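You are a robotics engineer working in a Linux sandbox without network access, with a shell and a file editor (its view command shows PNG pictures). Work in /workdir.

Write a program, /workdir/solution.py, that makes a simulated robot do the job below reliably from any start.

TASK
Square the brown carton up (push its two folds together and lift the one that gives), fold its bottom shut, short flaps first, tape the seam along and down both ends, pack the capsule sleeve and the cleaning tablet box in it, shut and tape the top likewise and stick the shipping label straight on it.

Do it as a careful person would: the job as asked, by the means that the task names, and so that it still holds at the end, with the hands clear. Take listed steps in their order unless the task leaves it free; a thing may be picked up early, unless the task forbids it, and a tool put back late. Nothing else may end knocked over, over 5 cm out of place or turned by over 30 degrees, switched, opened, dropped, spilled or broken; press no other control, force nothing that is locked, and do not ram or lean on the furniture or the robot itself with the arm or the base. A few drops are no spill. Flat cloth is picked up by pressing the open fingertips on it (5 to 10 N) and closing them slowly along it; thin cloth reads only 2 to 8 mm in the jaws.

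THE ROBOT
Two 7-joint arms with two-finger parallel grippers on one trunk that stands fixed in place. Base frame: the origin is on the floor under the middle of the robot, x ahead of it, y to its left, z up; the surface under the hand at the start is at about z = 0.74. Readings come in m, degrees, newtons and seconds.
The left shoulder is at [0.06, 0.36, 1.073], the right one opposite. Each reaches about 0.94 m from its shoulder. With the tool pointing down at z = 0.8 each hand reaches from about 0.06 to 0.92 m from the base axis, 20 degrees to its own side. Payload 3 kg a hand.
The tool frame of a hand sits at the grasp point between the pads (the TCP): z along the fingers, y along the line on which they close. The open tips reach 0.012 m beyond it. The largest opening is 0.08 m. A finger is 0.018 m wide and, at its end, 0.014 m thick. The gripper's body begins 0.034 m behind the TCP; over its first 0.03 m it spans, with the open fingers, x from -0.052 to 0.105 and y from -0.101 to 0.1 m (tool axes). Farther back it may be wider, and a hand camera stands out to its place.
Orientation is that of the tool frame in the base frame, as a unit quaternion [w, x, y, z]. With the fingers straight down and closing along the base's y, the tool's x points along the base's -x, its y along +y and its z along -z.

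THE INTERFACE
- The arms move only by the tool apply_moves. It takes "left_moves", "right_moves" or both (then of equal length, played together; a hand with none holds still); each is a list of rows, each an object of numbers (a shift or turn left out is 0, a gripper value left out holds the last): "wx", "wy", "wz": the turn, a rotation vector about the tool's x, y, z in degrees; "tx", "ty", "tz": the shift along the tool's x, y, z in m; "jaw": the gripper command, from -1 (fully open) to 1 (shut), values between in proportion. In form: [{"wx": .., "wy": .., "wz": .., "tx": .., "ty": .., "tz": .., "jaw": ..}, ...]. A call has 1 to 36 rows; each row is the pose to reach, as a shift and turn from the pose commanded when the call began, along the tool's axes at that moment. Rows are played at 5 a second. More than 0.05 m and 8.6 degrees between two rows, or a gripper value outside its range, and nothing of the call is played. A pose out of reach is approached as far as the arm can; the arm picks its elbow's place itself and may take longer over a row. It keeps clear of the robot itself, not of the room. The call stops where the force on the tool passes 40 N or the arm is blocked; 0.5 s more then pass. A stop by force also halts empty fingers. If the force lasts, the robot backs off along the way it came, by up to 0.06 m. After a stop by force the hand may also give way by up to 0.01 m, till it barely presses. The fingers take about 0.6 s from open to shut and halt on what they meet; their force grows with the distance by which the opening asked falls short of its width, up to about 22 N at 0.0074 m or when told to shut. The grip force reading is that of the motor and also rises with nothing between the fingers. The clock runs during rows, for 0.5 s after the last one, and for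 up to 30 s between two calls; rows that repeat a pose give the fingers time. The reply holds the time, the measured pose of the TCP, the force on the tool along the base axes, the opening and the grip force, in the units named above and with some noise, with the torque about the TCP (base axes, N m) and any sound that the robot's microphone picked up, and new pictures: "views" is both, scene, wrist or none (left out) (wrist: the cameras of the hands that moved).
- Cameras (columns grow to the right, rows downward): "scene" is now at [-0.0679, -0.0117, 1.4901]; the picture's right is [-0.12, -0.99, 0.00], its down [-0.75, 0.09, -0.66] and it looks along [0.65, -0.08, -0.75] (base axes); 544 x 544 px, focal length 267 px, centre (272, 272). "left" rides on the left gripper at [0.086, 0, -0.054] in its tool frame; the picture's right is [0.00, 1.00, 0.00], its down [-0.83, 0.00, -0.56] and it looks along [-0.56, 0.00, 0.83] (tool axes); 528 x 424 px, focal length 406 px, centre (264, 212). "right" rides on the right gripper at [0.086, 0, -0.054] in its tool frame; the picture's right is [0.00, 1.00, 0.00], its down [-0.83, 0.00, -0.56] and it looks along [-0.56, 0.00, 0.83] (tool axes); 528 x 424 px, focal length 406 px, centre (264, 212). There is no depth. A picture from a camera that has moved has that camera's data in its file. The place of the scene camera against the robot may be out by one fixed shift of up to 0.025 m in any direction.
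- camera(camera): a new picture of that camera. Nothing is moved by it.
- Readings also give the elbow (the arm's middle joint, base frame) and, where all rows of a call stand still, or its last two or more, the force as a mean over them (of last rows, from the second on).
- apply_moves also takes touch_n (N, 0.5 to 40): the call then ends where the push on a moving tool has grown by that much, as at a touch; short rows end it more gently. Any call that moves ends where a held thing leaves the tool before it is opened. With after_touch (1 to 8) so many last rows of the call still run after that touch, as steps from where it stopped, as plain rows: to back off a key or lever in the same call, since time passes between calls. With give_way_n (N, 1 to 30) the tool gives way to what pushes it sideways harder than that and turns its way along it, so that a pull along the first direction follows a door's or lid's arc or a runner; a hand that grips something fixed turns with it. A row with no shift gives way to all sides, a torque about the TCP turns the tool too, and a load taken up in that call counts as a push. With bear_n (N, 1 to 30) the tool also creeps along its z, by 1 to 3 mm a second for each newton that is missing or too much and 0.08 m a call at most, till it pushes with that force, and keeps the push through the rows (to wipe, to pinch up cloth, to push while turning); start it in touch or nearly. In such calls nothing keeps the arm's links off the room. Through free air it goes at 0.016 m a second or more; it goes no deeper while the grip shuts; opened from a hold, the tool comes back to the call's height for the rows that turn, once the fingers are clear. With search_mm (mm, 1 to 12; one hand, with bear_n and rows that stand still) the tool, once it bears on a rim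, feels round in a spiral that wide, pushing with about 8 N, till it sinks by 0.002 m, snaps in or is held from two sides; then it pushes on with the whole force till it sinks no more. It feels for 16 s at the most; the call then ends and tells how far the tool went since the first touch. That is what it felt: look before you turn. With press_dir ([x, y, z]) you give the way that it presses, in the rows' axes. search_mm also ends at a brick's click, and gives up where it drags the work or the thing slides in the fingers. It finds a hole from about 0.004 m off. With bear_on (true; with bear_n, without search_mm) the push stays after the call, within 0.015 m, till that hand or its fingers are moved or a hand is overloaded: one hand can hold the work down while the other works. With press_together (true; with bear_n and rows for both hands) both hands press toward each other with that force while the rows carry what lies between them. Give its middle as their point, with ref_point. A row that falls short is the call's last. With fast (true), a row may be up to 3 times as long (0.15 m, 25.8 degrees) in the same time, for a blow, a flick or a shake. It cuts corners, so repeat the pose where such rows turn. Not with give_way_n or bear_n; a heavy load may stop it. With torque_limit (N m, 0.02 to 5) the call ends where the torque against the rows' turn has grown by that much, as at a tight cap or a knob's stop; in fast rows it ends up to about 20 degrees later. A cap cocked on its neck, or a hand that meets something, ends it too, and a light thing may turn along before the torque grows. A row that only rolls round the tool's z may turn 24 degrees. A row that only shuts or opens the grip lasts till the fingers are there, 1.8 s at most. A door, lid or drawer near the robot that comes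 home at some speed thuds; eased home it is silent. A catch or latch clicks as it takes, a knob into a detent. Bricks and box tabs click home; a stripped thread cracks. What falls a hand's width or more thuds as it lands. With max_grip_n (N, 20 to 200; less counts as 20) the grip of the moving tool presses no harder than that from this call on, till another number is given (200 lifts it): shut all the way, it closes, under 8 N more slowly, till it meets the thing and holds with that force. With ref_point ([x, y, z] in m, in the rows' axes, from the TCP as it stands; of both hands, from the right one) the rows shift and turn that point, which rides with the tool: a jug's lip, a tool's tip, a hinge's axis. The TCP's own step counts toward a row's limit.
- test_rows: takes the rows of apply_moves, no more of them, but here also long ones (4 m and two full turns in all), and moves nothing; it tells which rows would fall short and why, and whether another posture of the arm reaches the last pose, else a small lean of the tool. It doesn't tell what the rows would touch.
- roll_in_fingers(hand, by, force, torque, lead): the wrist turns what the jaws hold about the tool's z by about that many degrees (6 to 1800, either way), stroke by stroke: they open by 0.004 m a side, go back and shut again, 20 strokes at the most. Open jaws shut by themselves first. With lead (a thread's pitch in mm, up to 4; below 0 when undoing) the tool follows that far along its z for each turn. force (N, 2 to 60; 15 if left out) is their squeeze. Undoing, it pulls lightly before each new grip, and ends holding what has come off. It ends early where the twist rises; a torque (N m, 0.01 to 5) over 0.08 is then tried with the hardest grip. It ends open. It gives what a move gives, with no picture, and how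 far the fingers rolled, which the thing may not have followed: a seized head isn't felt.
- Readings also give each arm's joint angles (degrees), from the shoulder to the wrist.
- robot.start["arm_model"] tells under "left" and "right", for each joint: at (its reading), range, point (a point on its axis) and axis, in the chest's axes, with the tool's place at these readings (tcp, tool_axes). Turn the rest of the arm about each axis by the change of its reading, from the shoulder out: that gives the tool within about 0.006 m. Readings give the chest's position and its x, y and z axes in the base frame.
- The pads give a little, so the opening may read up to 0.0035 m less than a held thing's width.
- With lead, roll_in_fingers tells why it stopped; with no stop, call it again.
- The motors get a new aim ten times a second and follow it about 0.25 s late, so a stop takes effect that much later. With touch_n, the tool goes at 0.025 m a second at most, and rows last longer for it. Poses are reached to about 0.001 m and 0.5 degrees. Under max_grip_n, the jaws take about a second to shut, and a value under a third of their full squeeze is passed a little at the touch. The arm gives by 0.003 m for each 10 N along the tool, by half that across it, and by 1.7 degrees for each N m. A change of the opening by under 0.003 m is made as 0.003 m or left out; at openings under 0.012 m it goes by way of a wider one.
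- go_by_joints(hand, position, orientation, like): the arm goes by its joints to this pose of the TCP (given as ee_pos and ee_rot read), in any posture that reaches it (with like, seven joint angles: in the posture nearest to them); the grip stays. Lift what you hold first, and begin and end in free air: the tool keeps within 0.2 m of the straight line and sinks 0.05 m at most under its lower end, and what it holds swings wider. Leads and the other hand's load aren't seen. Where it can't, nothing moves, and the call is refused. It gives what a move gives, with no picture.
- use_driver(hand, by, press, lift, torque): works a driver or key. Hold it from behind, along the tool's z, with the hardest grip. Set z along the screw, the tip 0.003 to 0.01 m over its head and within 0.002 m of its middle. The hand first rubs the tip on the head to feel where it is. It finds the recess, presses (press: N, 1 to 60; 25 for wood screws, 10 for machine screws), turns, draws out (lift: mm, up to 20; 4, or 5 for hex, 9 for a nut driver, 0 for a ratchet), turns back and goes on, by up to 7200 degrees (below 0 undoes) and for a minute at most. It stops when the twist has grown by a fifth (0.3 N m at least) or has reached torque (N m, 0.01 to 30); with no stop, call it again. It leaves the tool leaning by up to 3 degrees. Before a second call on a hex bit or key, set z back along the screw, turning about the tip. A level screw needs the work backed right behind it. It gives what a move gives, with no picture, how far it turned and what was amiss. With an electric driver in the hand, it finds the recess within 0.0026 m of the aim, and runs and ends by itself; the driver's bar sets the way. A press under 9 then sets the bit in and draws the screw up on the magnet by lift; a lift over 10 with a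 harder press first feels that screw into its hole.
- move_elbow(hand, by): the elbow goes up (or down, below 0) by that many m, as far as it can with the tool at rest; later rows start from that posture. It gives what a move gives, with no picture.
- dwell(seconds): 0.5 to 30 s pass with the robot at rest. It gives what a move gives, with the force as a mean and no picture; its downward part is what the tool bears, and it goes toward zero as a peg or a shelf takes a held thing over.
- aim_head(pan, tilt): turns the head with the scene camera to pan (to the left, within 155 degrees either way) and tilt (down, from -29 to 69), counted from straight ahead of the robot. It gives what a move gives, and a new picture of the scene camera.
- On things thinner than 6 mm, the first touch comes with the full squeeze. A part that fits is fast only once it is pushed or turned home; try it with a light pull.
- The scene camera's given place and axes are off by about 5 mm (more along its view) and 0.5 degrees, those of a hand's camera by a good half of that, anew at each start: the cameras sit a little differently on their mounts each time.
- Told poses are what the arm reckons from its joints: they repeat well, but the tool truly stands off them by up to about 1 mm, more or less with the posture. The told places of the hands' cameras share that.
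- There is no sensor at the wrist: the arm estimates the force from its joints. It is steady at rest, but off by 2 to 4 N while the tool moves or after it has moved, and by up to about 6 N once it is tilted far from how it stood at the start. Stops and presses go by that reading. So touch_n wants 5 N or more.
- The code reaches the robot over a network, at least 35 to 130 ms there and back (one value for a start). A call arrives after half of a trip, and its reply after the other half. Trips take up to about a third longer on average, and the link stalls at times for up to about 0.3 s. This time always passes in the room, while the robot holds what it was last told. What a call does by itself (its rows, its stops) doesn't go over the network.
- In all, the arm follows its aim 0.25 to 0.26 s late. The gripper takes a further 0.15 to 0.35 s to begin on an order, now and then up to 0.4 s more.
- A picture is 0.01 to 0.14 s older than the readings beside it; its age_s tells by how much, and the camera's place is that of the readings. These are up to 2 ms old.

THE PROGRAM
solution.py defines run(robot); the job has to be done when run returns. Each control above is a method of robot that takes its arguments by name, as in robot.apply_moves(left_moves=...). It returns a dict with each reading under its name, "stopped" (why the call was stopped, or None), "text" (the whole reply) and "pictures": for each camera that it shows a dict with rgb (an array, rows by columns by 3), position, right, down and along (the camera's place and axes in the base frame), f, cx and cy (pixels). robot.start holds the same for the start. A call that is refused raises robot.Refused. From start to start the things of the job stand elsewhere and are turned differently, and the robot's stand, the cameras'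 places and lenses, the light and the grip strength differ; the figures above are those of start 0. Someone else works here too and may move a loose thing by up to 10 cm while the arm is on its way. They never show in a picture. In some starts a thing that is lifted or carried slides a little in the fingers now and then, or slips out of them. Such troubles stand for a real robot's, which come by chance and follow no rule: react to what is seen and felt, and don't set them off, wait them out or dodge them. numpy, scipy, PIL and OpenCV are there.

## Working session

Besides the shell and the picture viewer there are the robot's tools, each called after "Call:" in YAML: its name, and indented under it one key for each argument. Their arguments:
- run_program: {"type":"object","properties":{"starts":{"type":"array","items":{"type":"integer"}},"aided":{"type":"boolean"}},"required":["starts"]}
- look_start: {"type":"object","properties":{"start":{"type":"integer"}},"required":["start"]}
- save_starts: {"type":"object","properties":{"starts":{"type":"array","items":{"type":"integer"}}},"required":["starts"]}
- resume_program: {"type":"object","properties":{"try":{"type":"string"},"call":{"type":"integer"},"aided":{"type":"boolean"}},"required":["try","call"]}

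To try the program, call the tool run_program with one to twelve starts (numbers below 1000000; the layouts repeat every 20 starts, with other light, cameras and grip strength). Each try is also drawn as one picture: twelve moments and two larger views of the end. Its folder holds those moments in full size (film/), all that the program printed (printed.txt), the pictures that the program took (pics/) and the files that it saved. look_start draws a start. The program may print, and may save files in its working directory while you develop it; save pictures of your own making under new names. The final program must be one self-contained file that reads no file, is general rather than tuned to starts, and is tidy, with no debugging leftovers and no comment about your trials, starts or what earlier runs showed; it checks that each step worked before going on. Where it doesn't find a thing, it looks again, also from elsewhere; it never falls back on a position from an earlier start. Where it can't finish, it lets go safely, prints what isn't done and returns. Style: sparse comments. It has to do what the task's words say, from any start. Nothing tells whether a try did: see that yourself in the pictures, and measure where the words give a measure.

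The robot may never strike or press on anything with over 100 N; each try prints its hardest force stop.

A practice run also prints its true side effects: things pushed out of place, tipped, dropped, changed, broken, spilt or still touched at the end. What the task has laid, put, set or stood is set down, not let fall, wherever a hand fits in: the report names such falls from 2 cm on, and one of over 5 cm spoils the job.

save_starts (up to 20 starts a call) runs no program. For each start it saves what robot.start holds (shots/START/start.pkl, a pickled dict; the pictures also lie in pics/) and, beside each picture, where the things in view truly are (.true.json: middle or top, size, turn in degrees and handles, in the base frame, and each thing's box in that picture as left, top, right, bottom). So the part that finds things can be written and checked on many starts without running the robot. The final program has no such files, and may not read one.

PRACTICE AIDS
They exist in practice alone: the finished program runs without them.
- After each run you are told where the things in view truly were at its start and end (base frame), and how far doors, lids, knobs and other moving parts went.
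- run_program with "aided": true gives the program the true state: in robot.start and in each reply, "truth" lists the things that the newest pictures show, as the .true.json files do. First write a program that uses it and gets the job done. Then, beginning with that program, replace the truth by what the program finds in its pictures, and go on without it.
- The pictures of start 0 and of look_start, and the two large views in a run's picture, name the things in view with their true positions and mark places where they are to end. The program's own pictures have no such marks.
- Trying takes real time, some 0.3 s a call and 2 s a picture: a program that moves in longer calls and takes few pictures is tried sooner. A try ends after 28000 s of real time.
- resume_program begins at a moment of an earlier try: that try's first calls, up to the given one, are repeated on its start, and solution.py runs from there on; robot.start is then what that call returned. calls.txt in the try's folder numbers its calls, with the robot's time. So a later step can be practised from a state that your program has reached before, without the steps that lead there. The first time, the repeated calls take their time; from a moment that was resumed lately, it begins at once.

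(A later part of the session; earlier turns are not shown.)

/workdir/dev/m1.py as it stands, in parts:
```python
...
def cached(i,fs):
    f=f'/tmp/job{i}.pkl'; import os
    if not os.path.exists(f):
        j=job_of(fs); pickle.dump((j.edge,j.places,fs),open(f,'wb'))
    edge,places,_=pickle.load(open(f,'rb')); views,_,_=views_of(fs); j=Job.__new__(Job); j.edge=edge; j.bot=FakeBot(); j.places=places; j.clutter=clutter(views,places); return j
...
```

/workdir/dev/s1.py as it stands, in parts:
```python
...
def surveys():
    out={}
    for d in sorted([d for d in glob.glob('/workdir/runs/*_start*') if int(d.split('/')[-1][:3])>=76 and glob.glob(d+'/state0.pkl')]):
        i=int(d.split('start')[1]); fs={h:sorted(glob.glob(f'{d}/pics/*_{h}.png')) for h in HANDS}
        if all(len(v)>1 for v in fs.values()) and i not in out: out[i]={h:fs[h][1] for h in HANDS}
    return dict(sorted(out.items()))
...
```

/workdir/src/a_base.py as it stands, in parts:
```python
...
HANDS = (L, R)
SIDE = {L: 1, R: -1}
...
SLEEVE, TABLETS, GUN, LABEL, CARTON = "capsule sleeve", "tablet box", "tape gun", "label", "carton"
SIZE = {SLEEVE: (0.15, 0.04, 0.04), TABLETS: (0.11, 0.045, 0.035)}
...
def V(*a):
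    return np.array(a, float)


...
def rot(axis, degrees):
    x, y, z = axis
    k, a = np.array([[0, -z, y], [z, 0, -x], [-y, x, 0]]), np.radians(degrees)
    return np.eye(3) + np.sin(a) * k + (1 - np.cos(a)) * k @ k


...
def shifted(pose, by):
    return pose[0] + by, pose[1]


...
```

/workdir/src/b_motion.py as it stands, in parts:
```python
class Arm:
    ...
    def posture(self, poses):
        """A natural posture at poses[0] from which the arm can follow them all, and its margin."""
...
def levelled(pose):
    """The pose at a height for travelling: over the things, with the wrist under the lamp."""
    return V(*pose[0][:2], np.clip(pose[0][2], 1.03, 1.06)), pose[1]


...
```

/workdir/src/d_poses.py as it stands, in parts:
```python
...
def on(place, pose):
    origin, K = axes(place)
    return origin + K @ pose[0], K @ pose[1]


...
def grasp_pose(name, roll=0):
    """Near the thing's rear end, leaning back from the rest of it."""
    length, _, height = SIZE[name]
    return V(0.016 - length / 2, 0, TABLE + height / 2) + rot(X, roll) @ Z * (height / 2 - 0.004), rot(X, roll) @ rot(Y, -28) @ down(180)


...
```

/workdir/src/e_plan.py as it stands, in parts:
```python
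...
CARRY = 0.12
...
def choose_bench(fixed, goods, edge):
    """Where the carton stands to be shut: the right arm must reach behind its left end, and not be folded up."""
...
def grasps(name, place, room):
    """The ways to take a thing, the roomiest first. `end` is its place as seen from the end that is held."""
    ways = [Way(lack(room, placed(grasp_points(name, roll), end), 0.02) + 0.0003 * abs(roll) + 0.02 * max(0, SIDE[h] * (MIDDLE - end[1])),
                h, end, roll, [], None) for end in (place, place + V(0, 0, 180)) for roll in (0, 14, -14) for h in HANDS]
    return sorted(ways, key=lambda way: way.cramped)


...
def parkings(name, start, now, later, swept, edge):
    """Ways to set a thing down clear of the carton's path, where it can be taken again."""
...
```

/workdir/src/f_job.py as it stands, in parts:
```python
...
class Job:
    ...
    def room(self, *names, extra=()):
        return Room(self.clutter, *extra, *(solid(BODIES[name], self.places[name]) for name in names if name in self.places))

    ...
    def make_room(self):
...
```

View /tmp/m.png

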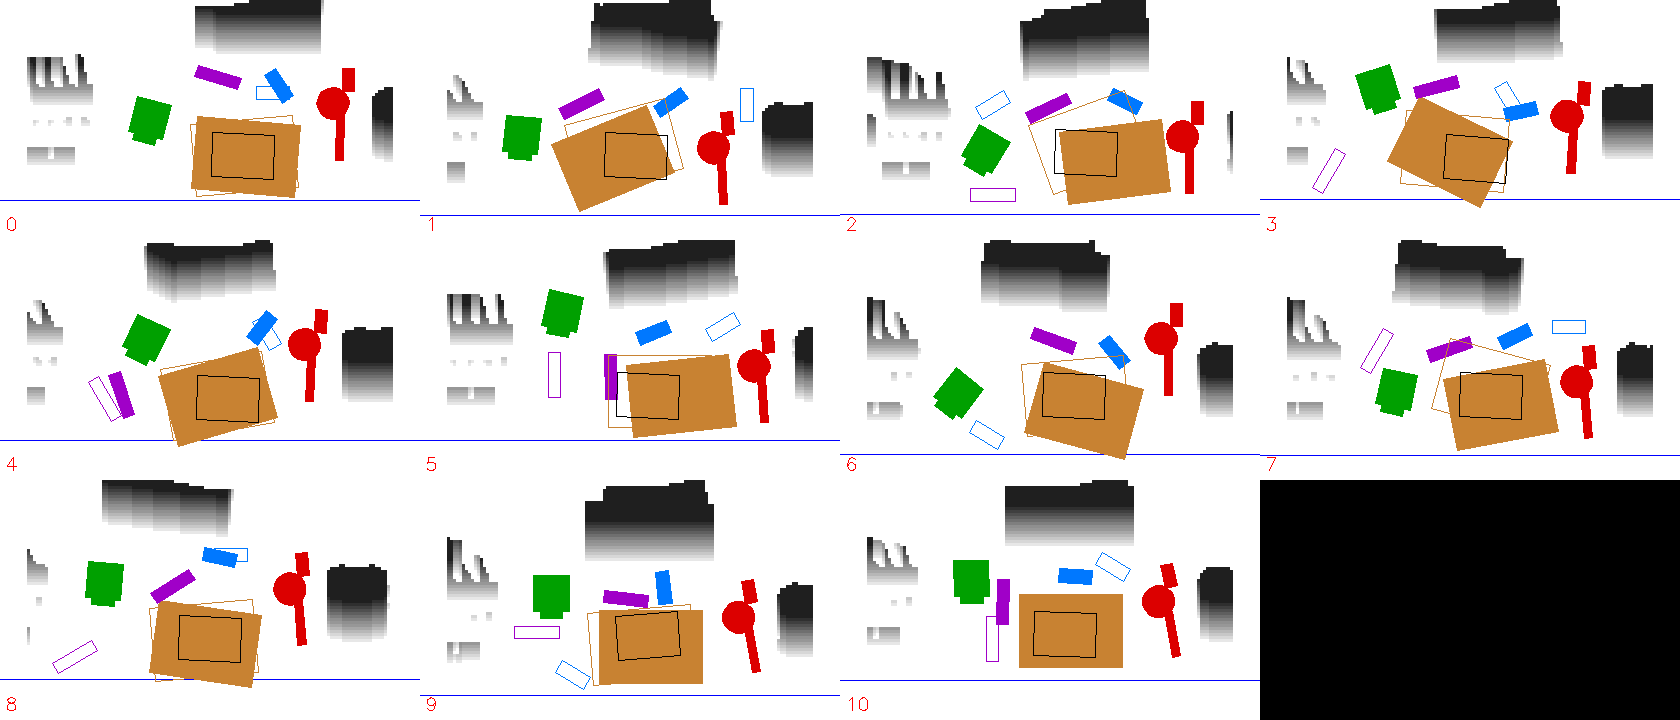

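```bash
cd /workdir/dev && cat > m3.py <<'EOF'
from m1 import *
S=surveys()
for i in map(int,sys.argv[1:]):
    j=cached(i,S[i]); j.bench=choose_bench(j.room(GUN,LABEL),j.room(*SIZE),j.edge)
    def park(name,now,later,swept):
        print(i,name,[(w.hand[0],int(w.end[2]),w.roll,int(w.cramped*1000)) for w in grasps(name,j.places[name],now)])
        tried=collections.Counter()
        for way in parkings(name,j.places[name],now,later,swept,j.edge):
            pose,kind=on(way.end,grasp_pose(name,way.roll)),(way.hand,way.end[2],way.onward[-1][1][0,0]>0); tried[kind]+=1
            if tried[kind]>=4: continue
            lifted=shifted(on(way.end,grasp_pose(name)),CARRY*Z); A=ARM[way.hand]
            m=A.posture([levelled(pose),pose,lifted,*way.onward])[1]
            print('  ',way.hand[0],int(way.end[2]),way.roll,int(way.cramped*1000),way.goal.round(2),'m %.0f grasp %.0f goal %.0f'%(m,A.posture([levelled(pose),pose,lifted])[1],A.posture(way.onward)[1]))
            if m>8: j.places[name]=way.goal; break
    j.park=park; j.make_room()
EOF
python m3.py 9 10 1
```

```text
9 capsule sleeve [('l', 264, 0, 0), ('l', 84, 0, 0), ('r', 264, 0, 0), ('r', 84, 0, 1), ('l', 264, -14, 7), ('r', 264, -14, 8), ('l', 264, 14, 11), ('r', 264, 14, 12), ('l', 84, 14, 13), ('l', 84, -14, 13), ('r', 84, 14, 14), ('r', 84, -14, 14)]
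   l 264 0 1 [  0.44   0.26 -90.  ] m 17 grasp 29 goal 18
9 tablet box [('r', 6, 0, 0), ('l', 6, 0, 1), ('r', 6, 14, 4), ('r', 6, -14, 4), ('l', 6, 14, 5), ('l', 6, -14, 5), ('r', 186, 0, 32), ('l', 186, 0, 34), ('r', 186, 14, 35), ('l', 186, 14, 37), ('r', 186, -14, 39), ('l', 186, -14, 41)]
   l 6 0 4 [0.34 0.28 0.  ] m -13 grasp 48 goal -13
   l 6 0 4 [0.32 0.28 0.  ] m -59 grasp 48 goal -26
   l 6 0 4 [ 0.32  0.26 30.  ] m -128 grasp 48 goal -143
   l 6 0 5 [  0.28   0.22 -90.  ] m -33 grasp 48 goal -139
   l 6 0 5 [  0.28   0.24 -90.  ] m -44 grasp 48 goal -140
   l 6 0 5 [  0.28   0.26 -90.  ] m -11 grasp 48 goal -136
   r 6 0 6 [  0.68  -0.42 120.  ] m -76 grasp 28 goal 47
   r 6 0 6 [  0.68  -0.44 120.  ] m -11 grasp 28 goal 46
   r 6 0 7 [  0.7   -0.42 120.  ] m -78 grasp 28 goal 43
   r 6 0 9 [  0.32  -0.38 -30.  ] m -12 grasp 28 goal -60
   r 6 0 12 [ 0.32 -0.38  0.  ] m -32 grasp 28 goal -21
   r 6 14 13 [  0.32  -0.38 -30.  ] m -17 grasp -1 goal -60
   l 186 0 37 [  0.28   0.22 -90.  ] m -23 grasp -23 goal -139
   l 186 0 37 [  0.28   0.24 -90.  ] m -23 grasp -23 goal -140
   l 186 0 37 [  0.28   0.26 -90.  ] m -23 grasp -23 goal -136
   l 186 0 38 [ 0.28  0.22 90.  ] m -23 grasp -23 goal 11
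   l 186 0 38 [ 0.3   0.24 90.  ] m -23 grasp -23 goal 11
   l 186 0 38 [ 0.28  0.24 90.  ] m -23 grasp -23 goal 9
   r 186 0 44 [  0.32  -0.38 -30.  ] m -132 grasp 49 goal -60
   r 186 14 47 [  0.32  -0.38 -30.  ] m -140 grasp 46 goal -60
   r 186 0 48 [ 0.32 -0.38  0.  ] m -79 grasp 49 goal -21
   r 186 0 58 [  0.28  -0.38 -90.  ] m -79 grasp 49 goal -80
   r 186 14 61 [  0.28  -0.38 -90.  ] m -84 grasp 46 goal -80
   r 186 0 61 [   0.3     0.14 -120.  ] m 49 grasp 49 goal 51
10 capsule sleeve [('l', 0, 0, 0), ('r', 0, 0, 3), ('l', 0, -14, 4), ('l', 0, 14, 7), ('r', 0, -14, 7), ('r', 0, 14, 11), ('l', 179, -14, 32), ('r', 179, -14, 36), ('l', 179, 0, 42), ('r', 179, 0, 46), ('l', 179, 14, 72), ('r', 179, 14, 75)]
   l 0 0 0 [0.44 0.22 0.  ] m -6 grasp 25 goal -10
   l 0 0 0 [0.42 0.22 0.  ] m -45 grasp 25 goal -49
   l 0 0 0 [0.44 0.24 0.  ] m -25 grasp 25 goal -30
   l 0 0 2 [  0.48   0.28 -90.  ] m -24 grasp 25 goal 25
   l 0 0 2 [  0.38   0.26 -90.  ] m -16 grasp 25 goal 7
   l 0 0 2 [  0.4    0.28 -90.  ] m -35 grasp 25 goal 11
   r 0 0 12 [  0.72  -0.4  120.  ] m -60 grasp 52 goal 37
   r 0 0 13 [  0.72  -0.42 120.  ] m -20 grasp 52 goal 36
   r 0 -14 16 [  0.72  -0.4  120.  ] m -60 grasp 55 goal 37
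   r 0 0 22 [ 0.38 -0.38  0.  ] m -25 grasp 52 goal -20
   r 0 0 24 [ 0.38 -0.34  0.  ] m -20 grasp 52 goal -17
   r 0 0 24 [ 0.38 -0.36  0.  ] m -30 grasp 52 goal -20
   l 179 -14 34 [   0.38    0.3  -180.  ] m 35 grasp 48 goal 35
10 tablet box [('r', 86, 0, 1), ('l', 86, 0, 2), ('r', 266, 0, 5), ('l', 266, 0, 7), ('r', 266, 14, 7), ('l', 266, 14, 8), ('r', 86, -14, 12), ('l', 86, -14, 13), ('r', 86, 14, 18), ('l', 86, 14, 19), ('r', 266, -14, 32), ('l', 266, -14, 33)]
   l 86 0 6 [  0.36   0.4  -30.  ] m -35 grasp -35 goal -36
   l 86 0 7 [  0.36   0.42 -30.  ] m -35 grasp -35 goal -28
   l 86 0 7 [0.36 0.4  0.  ] m -35 grasp -35 goal -42
   r 86 0 8 [ 0.66 -0.26 60.  ] m 23 grasp 35 goal 23
1 tablet box [('r', -55, 0, 0), ('l', -55, 0, 2), ('r', -55, 14, 4), ('r', -55, -14, 4), ('l', -55, 14, 6), ('l', -55, -14, 6), ('r', 125, -14, 23), ('l', 125, -14, 25), ('r', 125, 0, 42), ('l', 125, 0, 44), ('r', 125, 14, 61), ('l', 125, 14, 63)]
   l -55 0 4 [  0.3   0.3 -60. ] m -93 grasp 8 goal -14
   l -55 0 5 [  0.3    0.32 -60.  ] m -93 grasp 8 goal -25
   l -55 0 5 [  0.3    0.34 -60.  ] m -11 grasp 8 goal -35
   l -55 0 5 [  0.28   0.3  -90.  ] m -15 grasp 8 goal -115
   l -55 0 5 [  0.28   0.32 -90.  ] m -24 grasp 8 goal -100
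   l -55 0 5 [  0.32   0.36 -90.  ] m -42 grasp 8 goal 1
   r -55 0 6 [   0.72    0.14 -120.  ] m -17 grasp 49 goal -110
   r -55 0 7 [   0.7     0.14 -120.  ] m -65 grasp 49 goal -88
   r -55 14 10 [   0.72    0.14 -120.  ] m -17 grasp 42 goal -110
   r -55 0 20 [ 0.32 -0.44 30.  ] m -78 grasp 49 goal -37
   r -55 14 24 [ 0.32 -0.44 30.  ] m -78 grasp 42 goal -37
   r -55 -14 24 [ 0.32 -0.44 30.  ] m -78 grasp 49 goal -37
   l 125 -14 29 [ 0.28  0.3  90.  ] m -97 grasp -97 goal 1
   l 125 -14 29 [ 0.28  0.32 90.  ] m -97 grasp -97 goal -13
   l 125 -14 29 [ 0.28  0.34 90.  ] m -97 grasp -97 goal -37
   l 125 -14 29 [  0.3    0.44 120.  ] m -97 grasp -97 goal 4
   l 125 -14 30 [   0.64    0.24 -180.  ] m -97 grasp -97 goal 44
   l 125 -14 30 [  0.64   0.24 150.  ] m -97 grasp -97 goal 45
   r 125 -14 32 [   0.7     0.14 -120.  ] m -35 grasp 58 goal -88
   r 125 -14 37 [   0.6    -0.44 -180.  ] m 52 grasp 58 goal 52
```

```bash
cd /workdir/dev && python - <<'EOF'
from m1 import *
for h in HANDS:
    print(h,np.degrees(ARM[h].low).round(),np.degrees(ARM[h].high).round(),ARM[h].points[0])
for h in HANDS:
  for d,az in ((.25,-30),(.3,-30),(.35,-30),(.4,0),(.5,-30),(.6,-30),(.7,-20),(.75,-20)):
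    a=az*SIDE[h]; xy=ARM[h].points[0][:2]+d*rot(Z,a)[:2,0]; row=[]
    for rel in range(0,360,30):
        pl=V(*xy,a+rel); pose=on(pl,grasp_pose(SLEEVE)); q,m=ARM[h].posture([levelled(pose),pose]); row.append('%4.0f/%4.0f'%(max(m,-99),np.degrees(q[6])))
    print(h[0],d,' '.join(row))
EOF
```

```text
left [-164.  -99. -164.    6. -164.  -33. -209.] [164.  99. 164. 174. 164. 179. 119.] [0.06  0.36  1.073]
right [-164.  -99. -164.    6. -164.  -33. -209.] [164.  99. 164. 174. 164. 179. 119.] [ 0.06  -0.36   1.073]
l 0.25  -99/-180  -99/-113  -36/ -87    1/ -58   12/ -36   18/ -17   21/  -1   18/  16   12/  33    1/  52  -22/  75  -99/ 107
l 0.3  -23/  31  -99/-112  -42/ -87    8/ -58   20/ -36   27/ -17   30/  -0   27/  17   20/  34    9/  53  -28/  78  -97/ 110
l 0.35  -11/  38  -34/-112    3/ -86   17/ -57   29/ -36   37/ -18   40/  -0   37/  18   29/  35   17/  55    4/  79  -39/ 115
l 0.4  -21/-158   -3/-119   12/ -81   26/ -56   38/ -37   47/ -19   50/  -0   47/  18   38/  37   26/  57   12/  83   -3/ 119
l 0.5   -9/-180   18/-119   29/ -83   44/ -59   58/ -40   58/ -21   56/  -0   58/  20   58/  40   43/  59   30/  82    4/ 115
l 0.6   11/-180   36/-118   48/ -86   59/ -64   50/ -44   42/ -24   38/  -1   42/  23   50/  44   56/  63   33/  86    1/ 118
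l 0.7   23/-180   40/-122   54/ -91   45/ -70   21/ -55  -34/ -28  -29/  -0  -39/  28   21/  54   45/  69   29/  90   -9/ 119
l 0.75   29/-180   44/-126   48/ -95   34/ -74  -17/ -55  -69/ -28  -87/  -1  -64/  28  -31/  55   34/  73   26/  93   -8/ 119
r 0.25  -99/-180  -99/ 107  -22/  75    1/  52   12/  33   18/  16   21/  -1   18/ -17   12/ -36    1/ -58  -36/ -87  -99/-113
r 0.3  -23/  31  -97/ 110  -28/  78    9/  53   20/  34   27/  17   30/  -0   27/ -17   20/ -36    9/ -58  -42/ -87  -99/-112
r 0.35  -10/  38  -39/ 115    4/  79   17/  55   29/  35   37/  18   40/  -0   37/ -18   29/ -36   17/ -57    3/ -86  -34/-112
r 0.4  -21/-158   -3/ 119   12/  83   26/  57   38/  37   47/  18   50/  -0   47/ -19   38/ -37   26/ -56   12/ -81   -3/-119
r 0.5   -9/-180    4/ 115   30/  82   43/  59   58/  40   58/  20   56/  -0   58/ -21   58/ -40   44/ -59   29/ -83   18/-119
r 0.6   11/-180    1/ 118   33/  86   56/  63   50/  44   42/  23   38/  -1   42/ -24   50/ -44   59/ -64   48/ -86   36/-118
r 0.7   23/-180   -9/ 119   29/  90   45/  69   21/  54  -39/  29  -29/   0  -34/ -28   21/ -55   45/ -70   54/ -91   40/-122
r 0.75   29/-180   -8/ 119   26/  93   34/  73  -31/  55  -64/  28  -87/  -1  -69/ -28  -17/ -55   34/ -74   48/ -95   44/-126
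```

```bash
cd /workdir && ls && wc -l src/*
```

```text
__pycache__
b.sh
dev
mk.sh
mkdev.py
pics
runs
shots
solution.py
src
start0
x.sh
   84 src/a_base.py
  178 src/b_motion.py
  212 src/c_vision.py
  126 src/d_poses.py
  197 src/e_plan.py
  356 src/f_job.py
  108 src/z_dev.py
 1261 total
```

```bash
cd /workdir && cat src/a_base.py src/b_motion.py
```

```text
import collections
import itertools

import cv2
import numpy as np
from scipy import ndimage
from scipy.spatial.transform import Rotation, Slerp

X, Y, Z = np.eye(3)
L, R = "left", "right"
HANDS = (L, R)
SIDE = {L: 1, R: -1}
TABLE, MIDDLE = 0.74, -0.08

# A place is (x, y, yaw). The carton's x runs across its seam, its y along it.
HALF = np.array([0.0735, 0.1035, 0.0528])
FLAP = 0.071
UPSIDE_DOWN, LYING, UPRIGHT = TABLE + 0.121, TABLE + 0.0735, TABLE + 0.053
SLEEVE, TABLETS, GUN, LABEL, CARTON = "capsule sleeve", "tablet box", "tape gun", "label", "carton"
SIZE = {SLEEVE: (0.15, 0.04, 0.04), TABLETS: (0.11, 0.045, 0.035)}
LABEL_HALF, LABEL_Z = (0.057, 0.038), TABLE + 0.075


class Failed(Exception):
    pass


def V(*a):
    return np.array(a, float)


def unit(v):
    return np.asarray(v, float) / np.linalg.norm(v)


def rot(axis, degrees):
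    x, y, z = axis
    k, a = np.array([[0, -z, y], [z, 0, -x], [-y, x, 0]]), np.radians(degrees)
    return np.eye(3) + np.sin(a) * k + (1 - np.cos(a)) * k @ k


def frame(z, x):
    z = unit(z)
    x = unit(x - z * (x @ z))
    return np.column_stack([x, np.cross(z, x), z])


def down(yaw=0.0):
    return rot(Z, yaw) @ np.diag([-1.0, 1.0, -1.0])


def turn_between(a, b):
    return np.degrees(np.arccos(np.clip((np.trace(a.T @ b) - 1) / 2, -1, 1)))


def wrap(angle, period=360):
    return (angle + period / 2) % period - period / 2


def ramp(x, a, b):
    return float(np.clip((x - a) / (b - a), 0, 1))


def steps(a, b, size):
    return np.linspace(a, b, int(np.ceil(abs(b - a) / size)) + 1)[1:]


def axes(place, z=0.0):
    return V(place[0], place[1], z), rot(Z, place[2])


def placed(points, place):
    origin, K = axes(place)
    return origin + points @ K.T


def shifted(pose, by):
    return pose[0] + by, pose[1]


def block(xs, ys, zs):
    return np.array(list(itertools.product(xs, ys, zs)), float)


class Arm:
    """Kinematics, to choose postures that keep the elbow up and the joints off their limits."""

    def __init__(self, model, chest):
        self.q0 = np.radians(model["at"])
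        self.low, self.high = np.radians(model["range"]).T
        self.points = np.array(model["point"]) + chest
        self.axes = np.array([unit(a) for a in model["axis"]])
        self.tcp = np.array(model["tcp"]) + chest
        self.tool = Rotation.from_matrix(np.array(model["tool_axes"]).T).as_matrix()

    def forward(self, q):
        r, t, points, spins = np.eye(3), np.zeros(3), [], []
        for point, axis, angle in zip(self.points, self.axes, np.degrees(q - self.q0)):
            points.append(r @ point + t)
            spins.append(r @ axis)
            m = rot(spins[-1], angle)
            r, t = m @ r, m @ (t - points[-1]) + points[-1]
        p = r @ self.tcp + t
        return p, r @ self.tool, np.vstack([np.cross(spins, p - points).T, 0.3 * np.transpose(spins)])

    def solve(self, pose, q, rounds):
        for _ in range(rounds):
            at, tool, jac = self.forward(q)
            miss = np.r_[pose[0] - at, 0.3 * Rotation.from_matrix(pose[1] @ tool.T).as_rotvec()]
            if np.linalg.norm(miss) < 3e-4:
                break
            dq = jac.T @ np.linalg.solve(jac @ jac.T + 1e-4 * np.eye(6), miss)
            q = np.clip(q + dq * min(1, 0.4 / abs(dq).max()), self.low, self.high)
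        return q, np.linalg.norm(miss)

    def follow(self, poses, q):
        """The least distance from a joint limit along the poses, in degrees, and the last posture."""
        least = 180.0
        for pose in poses[:1] + path(poses[0], poses[1:], 0.07, 16):
            q, miss = self.solve(pose, q, 12)
            least = min(least, np.degrees(np.minimum(q - self.low, self.high - q)).min() - 1000 * miss)
            if least < -10:
                break
        return least, q

    def posture(self, poses):
        """A natural posture at poses[0] from which the arm can follow them all, and its margin."""
        found = []
        for twist, roll in itertools.product((0, 70, -70), (-150, -45, 60)):
            q = np.radians([20, 10, 0, 130, twist, 60, roll])
            for _ in range(3):
                q[2] = 0
                q, miss = self.solve(poses[0], q, 15)
            if all(abs(q - other).max() > 0.3 for other in found):
                found.append(q)
        margins = [self.follow(poses, q)[0] for q in found]
        costs = [abs(q[2]) + abs(q[0]) / 2 + max(0, abs(q[4]) - 1.8) + max(0, -q[5]) / 2 - min(m, 20) / 50 + 3 * (m < 0)
                 for q, m in zip(found, margins)]
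        return found[np.argmin(costs)], margins[np.argmin(costs)]


def between(a, b, shares):
    turns = Slerp([0, 1], Rotation.from_matrix([a[1], b[1]]))(shares).as_matrix()
    return [(a[0] + (b[0] - a[0]) * k, r) for k, r in zip(shares, turns)]


def path(start, poses, step, turn=8.0):
    out = []
    for a, b in zip([start, *poses], poses):
        n = int(max(np.linalg.norm(b[0] - a[0]) / step, turn_between(a[1], b[1]) / turn) + 0.99)
        out += between(a, b, np.linspace(0, 1, n + 1)[1:]) if n else []
    return out or list(poses[-1:])


def levelled(pose):
    """The pose at a height for travelling: over the things, with the wrist under the lamp."""
    return V(*pose[0][:2], np.clip(pose[0][2], 1.03, 1.06)), pose[1]


class Bot:
    def __init__(self, robot):
        self.robot, self.last, self.heard = robot, robot.start, ""
        self.arms = {h: Arm(robot.start["arm_model"][h], np.array(robot.start["chest position"])) for h in HANDS}
        self.aim = {h: self.pose(h) for h in HANDS}

    def pose(self, h):
        w, x, y, z = self.last[h + "_ee_rot"]
        return V(*self.last[h + "_ee_pos"]), Rotation.from_quat([x, y, z, w]).as_matrix()

    def force(self, h):
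        return V(*self.last[h + "_contact_force"])

    def joints(self, h):
        return np.radians(self.last[h + "_joint angles"])

    def gap(self, h):
        return self.last[h + "_finger_gap"]

    def sync(self, *hands):
        self.aim.update({h: self.pose(h) for h in hands})

    def take(self, reply, touching=False):
        self.last = reply
        self.heard += " ".join(line for line in reply["text"].split("\n") if "heard" in line)
        if reply["stopped"]:
            self.sync(*HANDS)
            if not touching:
                raise Failed(f"the arm was stopped: {reply['stopped']}")

    def rows(self, h, poses, gaps):
        at, tool = self.aim[h]
        rows = []
        for (p, r), gap in zip(poses, gaps):
            move = (*tool.T @ (p - at), *np.degrees(Rotation.from_matrix(tool.T @ r).as_rotvec()))
            rows.append(dict(zip(("tx", "ty", "tz", "wx", "wy", "wz"), map(float, move))))
            if gap is not None:
                rows[-1]["jaw"] = float(np.clip(1 - gap / 0.04, -1, 1))
        return rows

    def play(self, paths, gaps=None, **options):
        """Plays one pose a row for each hand in paths; gaps holds an opening, or one for each row."""
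        count = max(map(len, paths.values()))
        paths = {h: poses + poses[-1:] * (count - len(poses)) for h, poses in paths.items()}
        gaps = {h: np.broadcast_to((gaps or {}).get(h), count) for h in paths}
        for i in range(0, count, 36):
            moves = {h + "_moves": self.rows(h, poses[i:i + 36], gaps[h][i:]) for h, poses in paths.items()}
            self.aim.update({h: poses[i:i + 36][-1] for h, poses in paths.items()})
            self.take(self.robot.apply_moves(**moves, **options), "touch_n" in options)
            if self.last["stopped"]:
                return
            for h in paths:
                (p, r), (aim, tool) = self.pose(h), self.aim[h]
                if np.linalg.norm(p - aim) > 0.015 or turn_between(r, tool) > 6:
                    self.sync(*HANDS)
                    raise Failed(f"the {h} arm fell short")

    def creep(self, h, *poses, step=0.004, gap=None, **options):
        self.play({h: path(self.aim[h], poses, step)}, {h: gap}, **options)

    def move_all(self, routes, gaps=None, step=0.045):
        paths = {}
        for h, poses in routes.items():
            *early, before, end = [self.aim[h]] + path(self.aim[h], poses, step)
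            paths[h] = (early + [before])[1:] + between(before, end, (0.6, 0.9, 1.0))
        self.play(paths, gaps)

    def move(self, h, *poses, step=0.045, gap=None):
        self.move_all({h: poses}, {h: gap}, step)

    def jaws(self, h, gap):
        self.play({h: [self.aim[h]] * 6}, {h: gap})

    def dwell(self, seconds):
        self.take(self.robot.dwell(seconds=seconds))

    def turn_joints(self, h, pose, posture):
        x, y, z, w = Rotation.from_matrix(pose[1]).as_quat().tolist()
        reply = self.robot.go_by_joints(hand=h, position=pose[0].tolist(), orientation=[w, x, y, z], like=np.degrees(posture).tolist())
        self.aim[h] = pose
        self.take(reply)

    def enter(self, routes, gaps=None, like=None):
        """Takes each hand over the things to the first of its poses, in a posture that suits them all."""
        ways = {}
        for h in sorted(routes, key=lambda h: abs(self.aim[h][0][1] - MIDDLE)):
            arm, poses = self.arms[h], [levelled(routes[h][0]), *routes[h]]
            x, y, z = poses[0][0]
            aside = V(min(x, 0.5), MIDDLE + SIDE[h] * max(0.2, SIDE[h] * (y - MIDDLE)), z), poses[0][1]
            way = [levelled(self.aim[h])] + [aside] * (len(routes) > 1)
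            best, margin = arm.posture(poses) if like is None else (arm.solve(poses[0], np.radians(like), 30)[0], 15)
            on_the_way, q = arm.follow([self.aim[h], *way, poses[0]], self.joints(h))
            if on_the_way < 2 or abs(q - best).max() > 0.35 or arm.follow(poses, q)[0] < min(15, margin - 2):
                self.move(h, way[0])
                self.turn_joints(h, aside, arm.follow([poses[0], aside], best)[1])
                way = []
            elif len(routes) > 1:
                self.move(h, *way)
                way = []
            ways[h] = way + poses[:2]
        self.move_all(ways, gaps)
```

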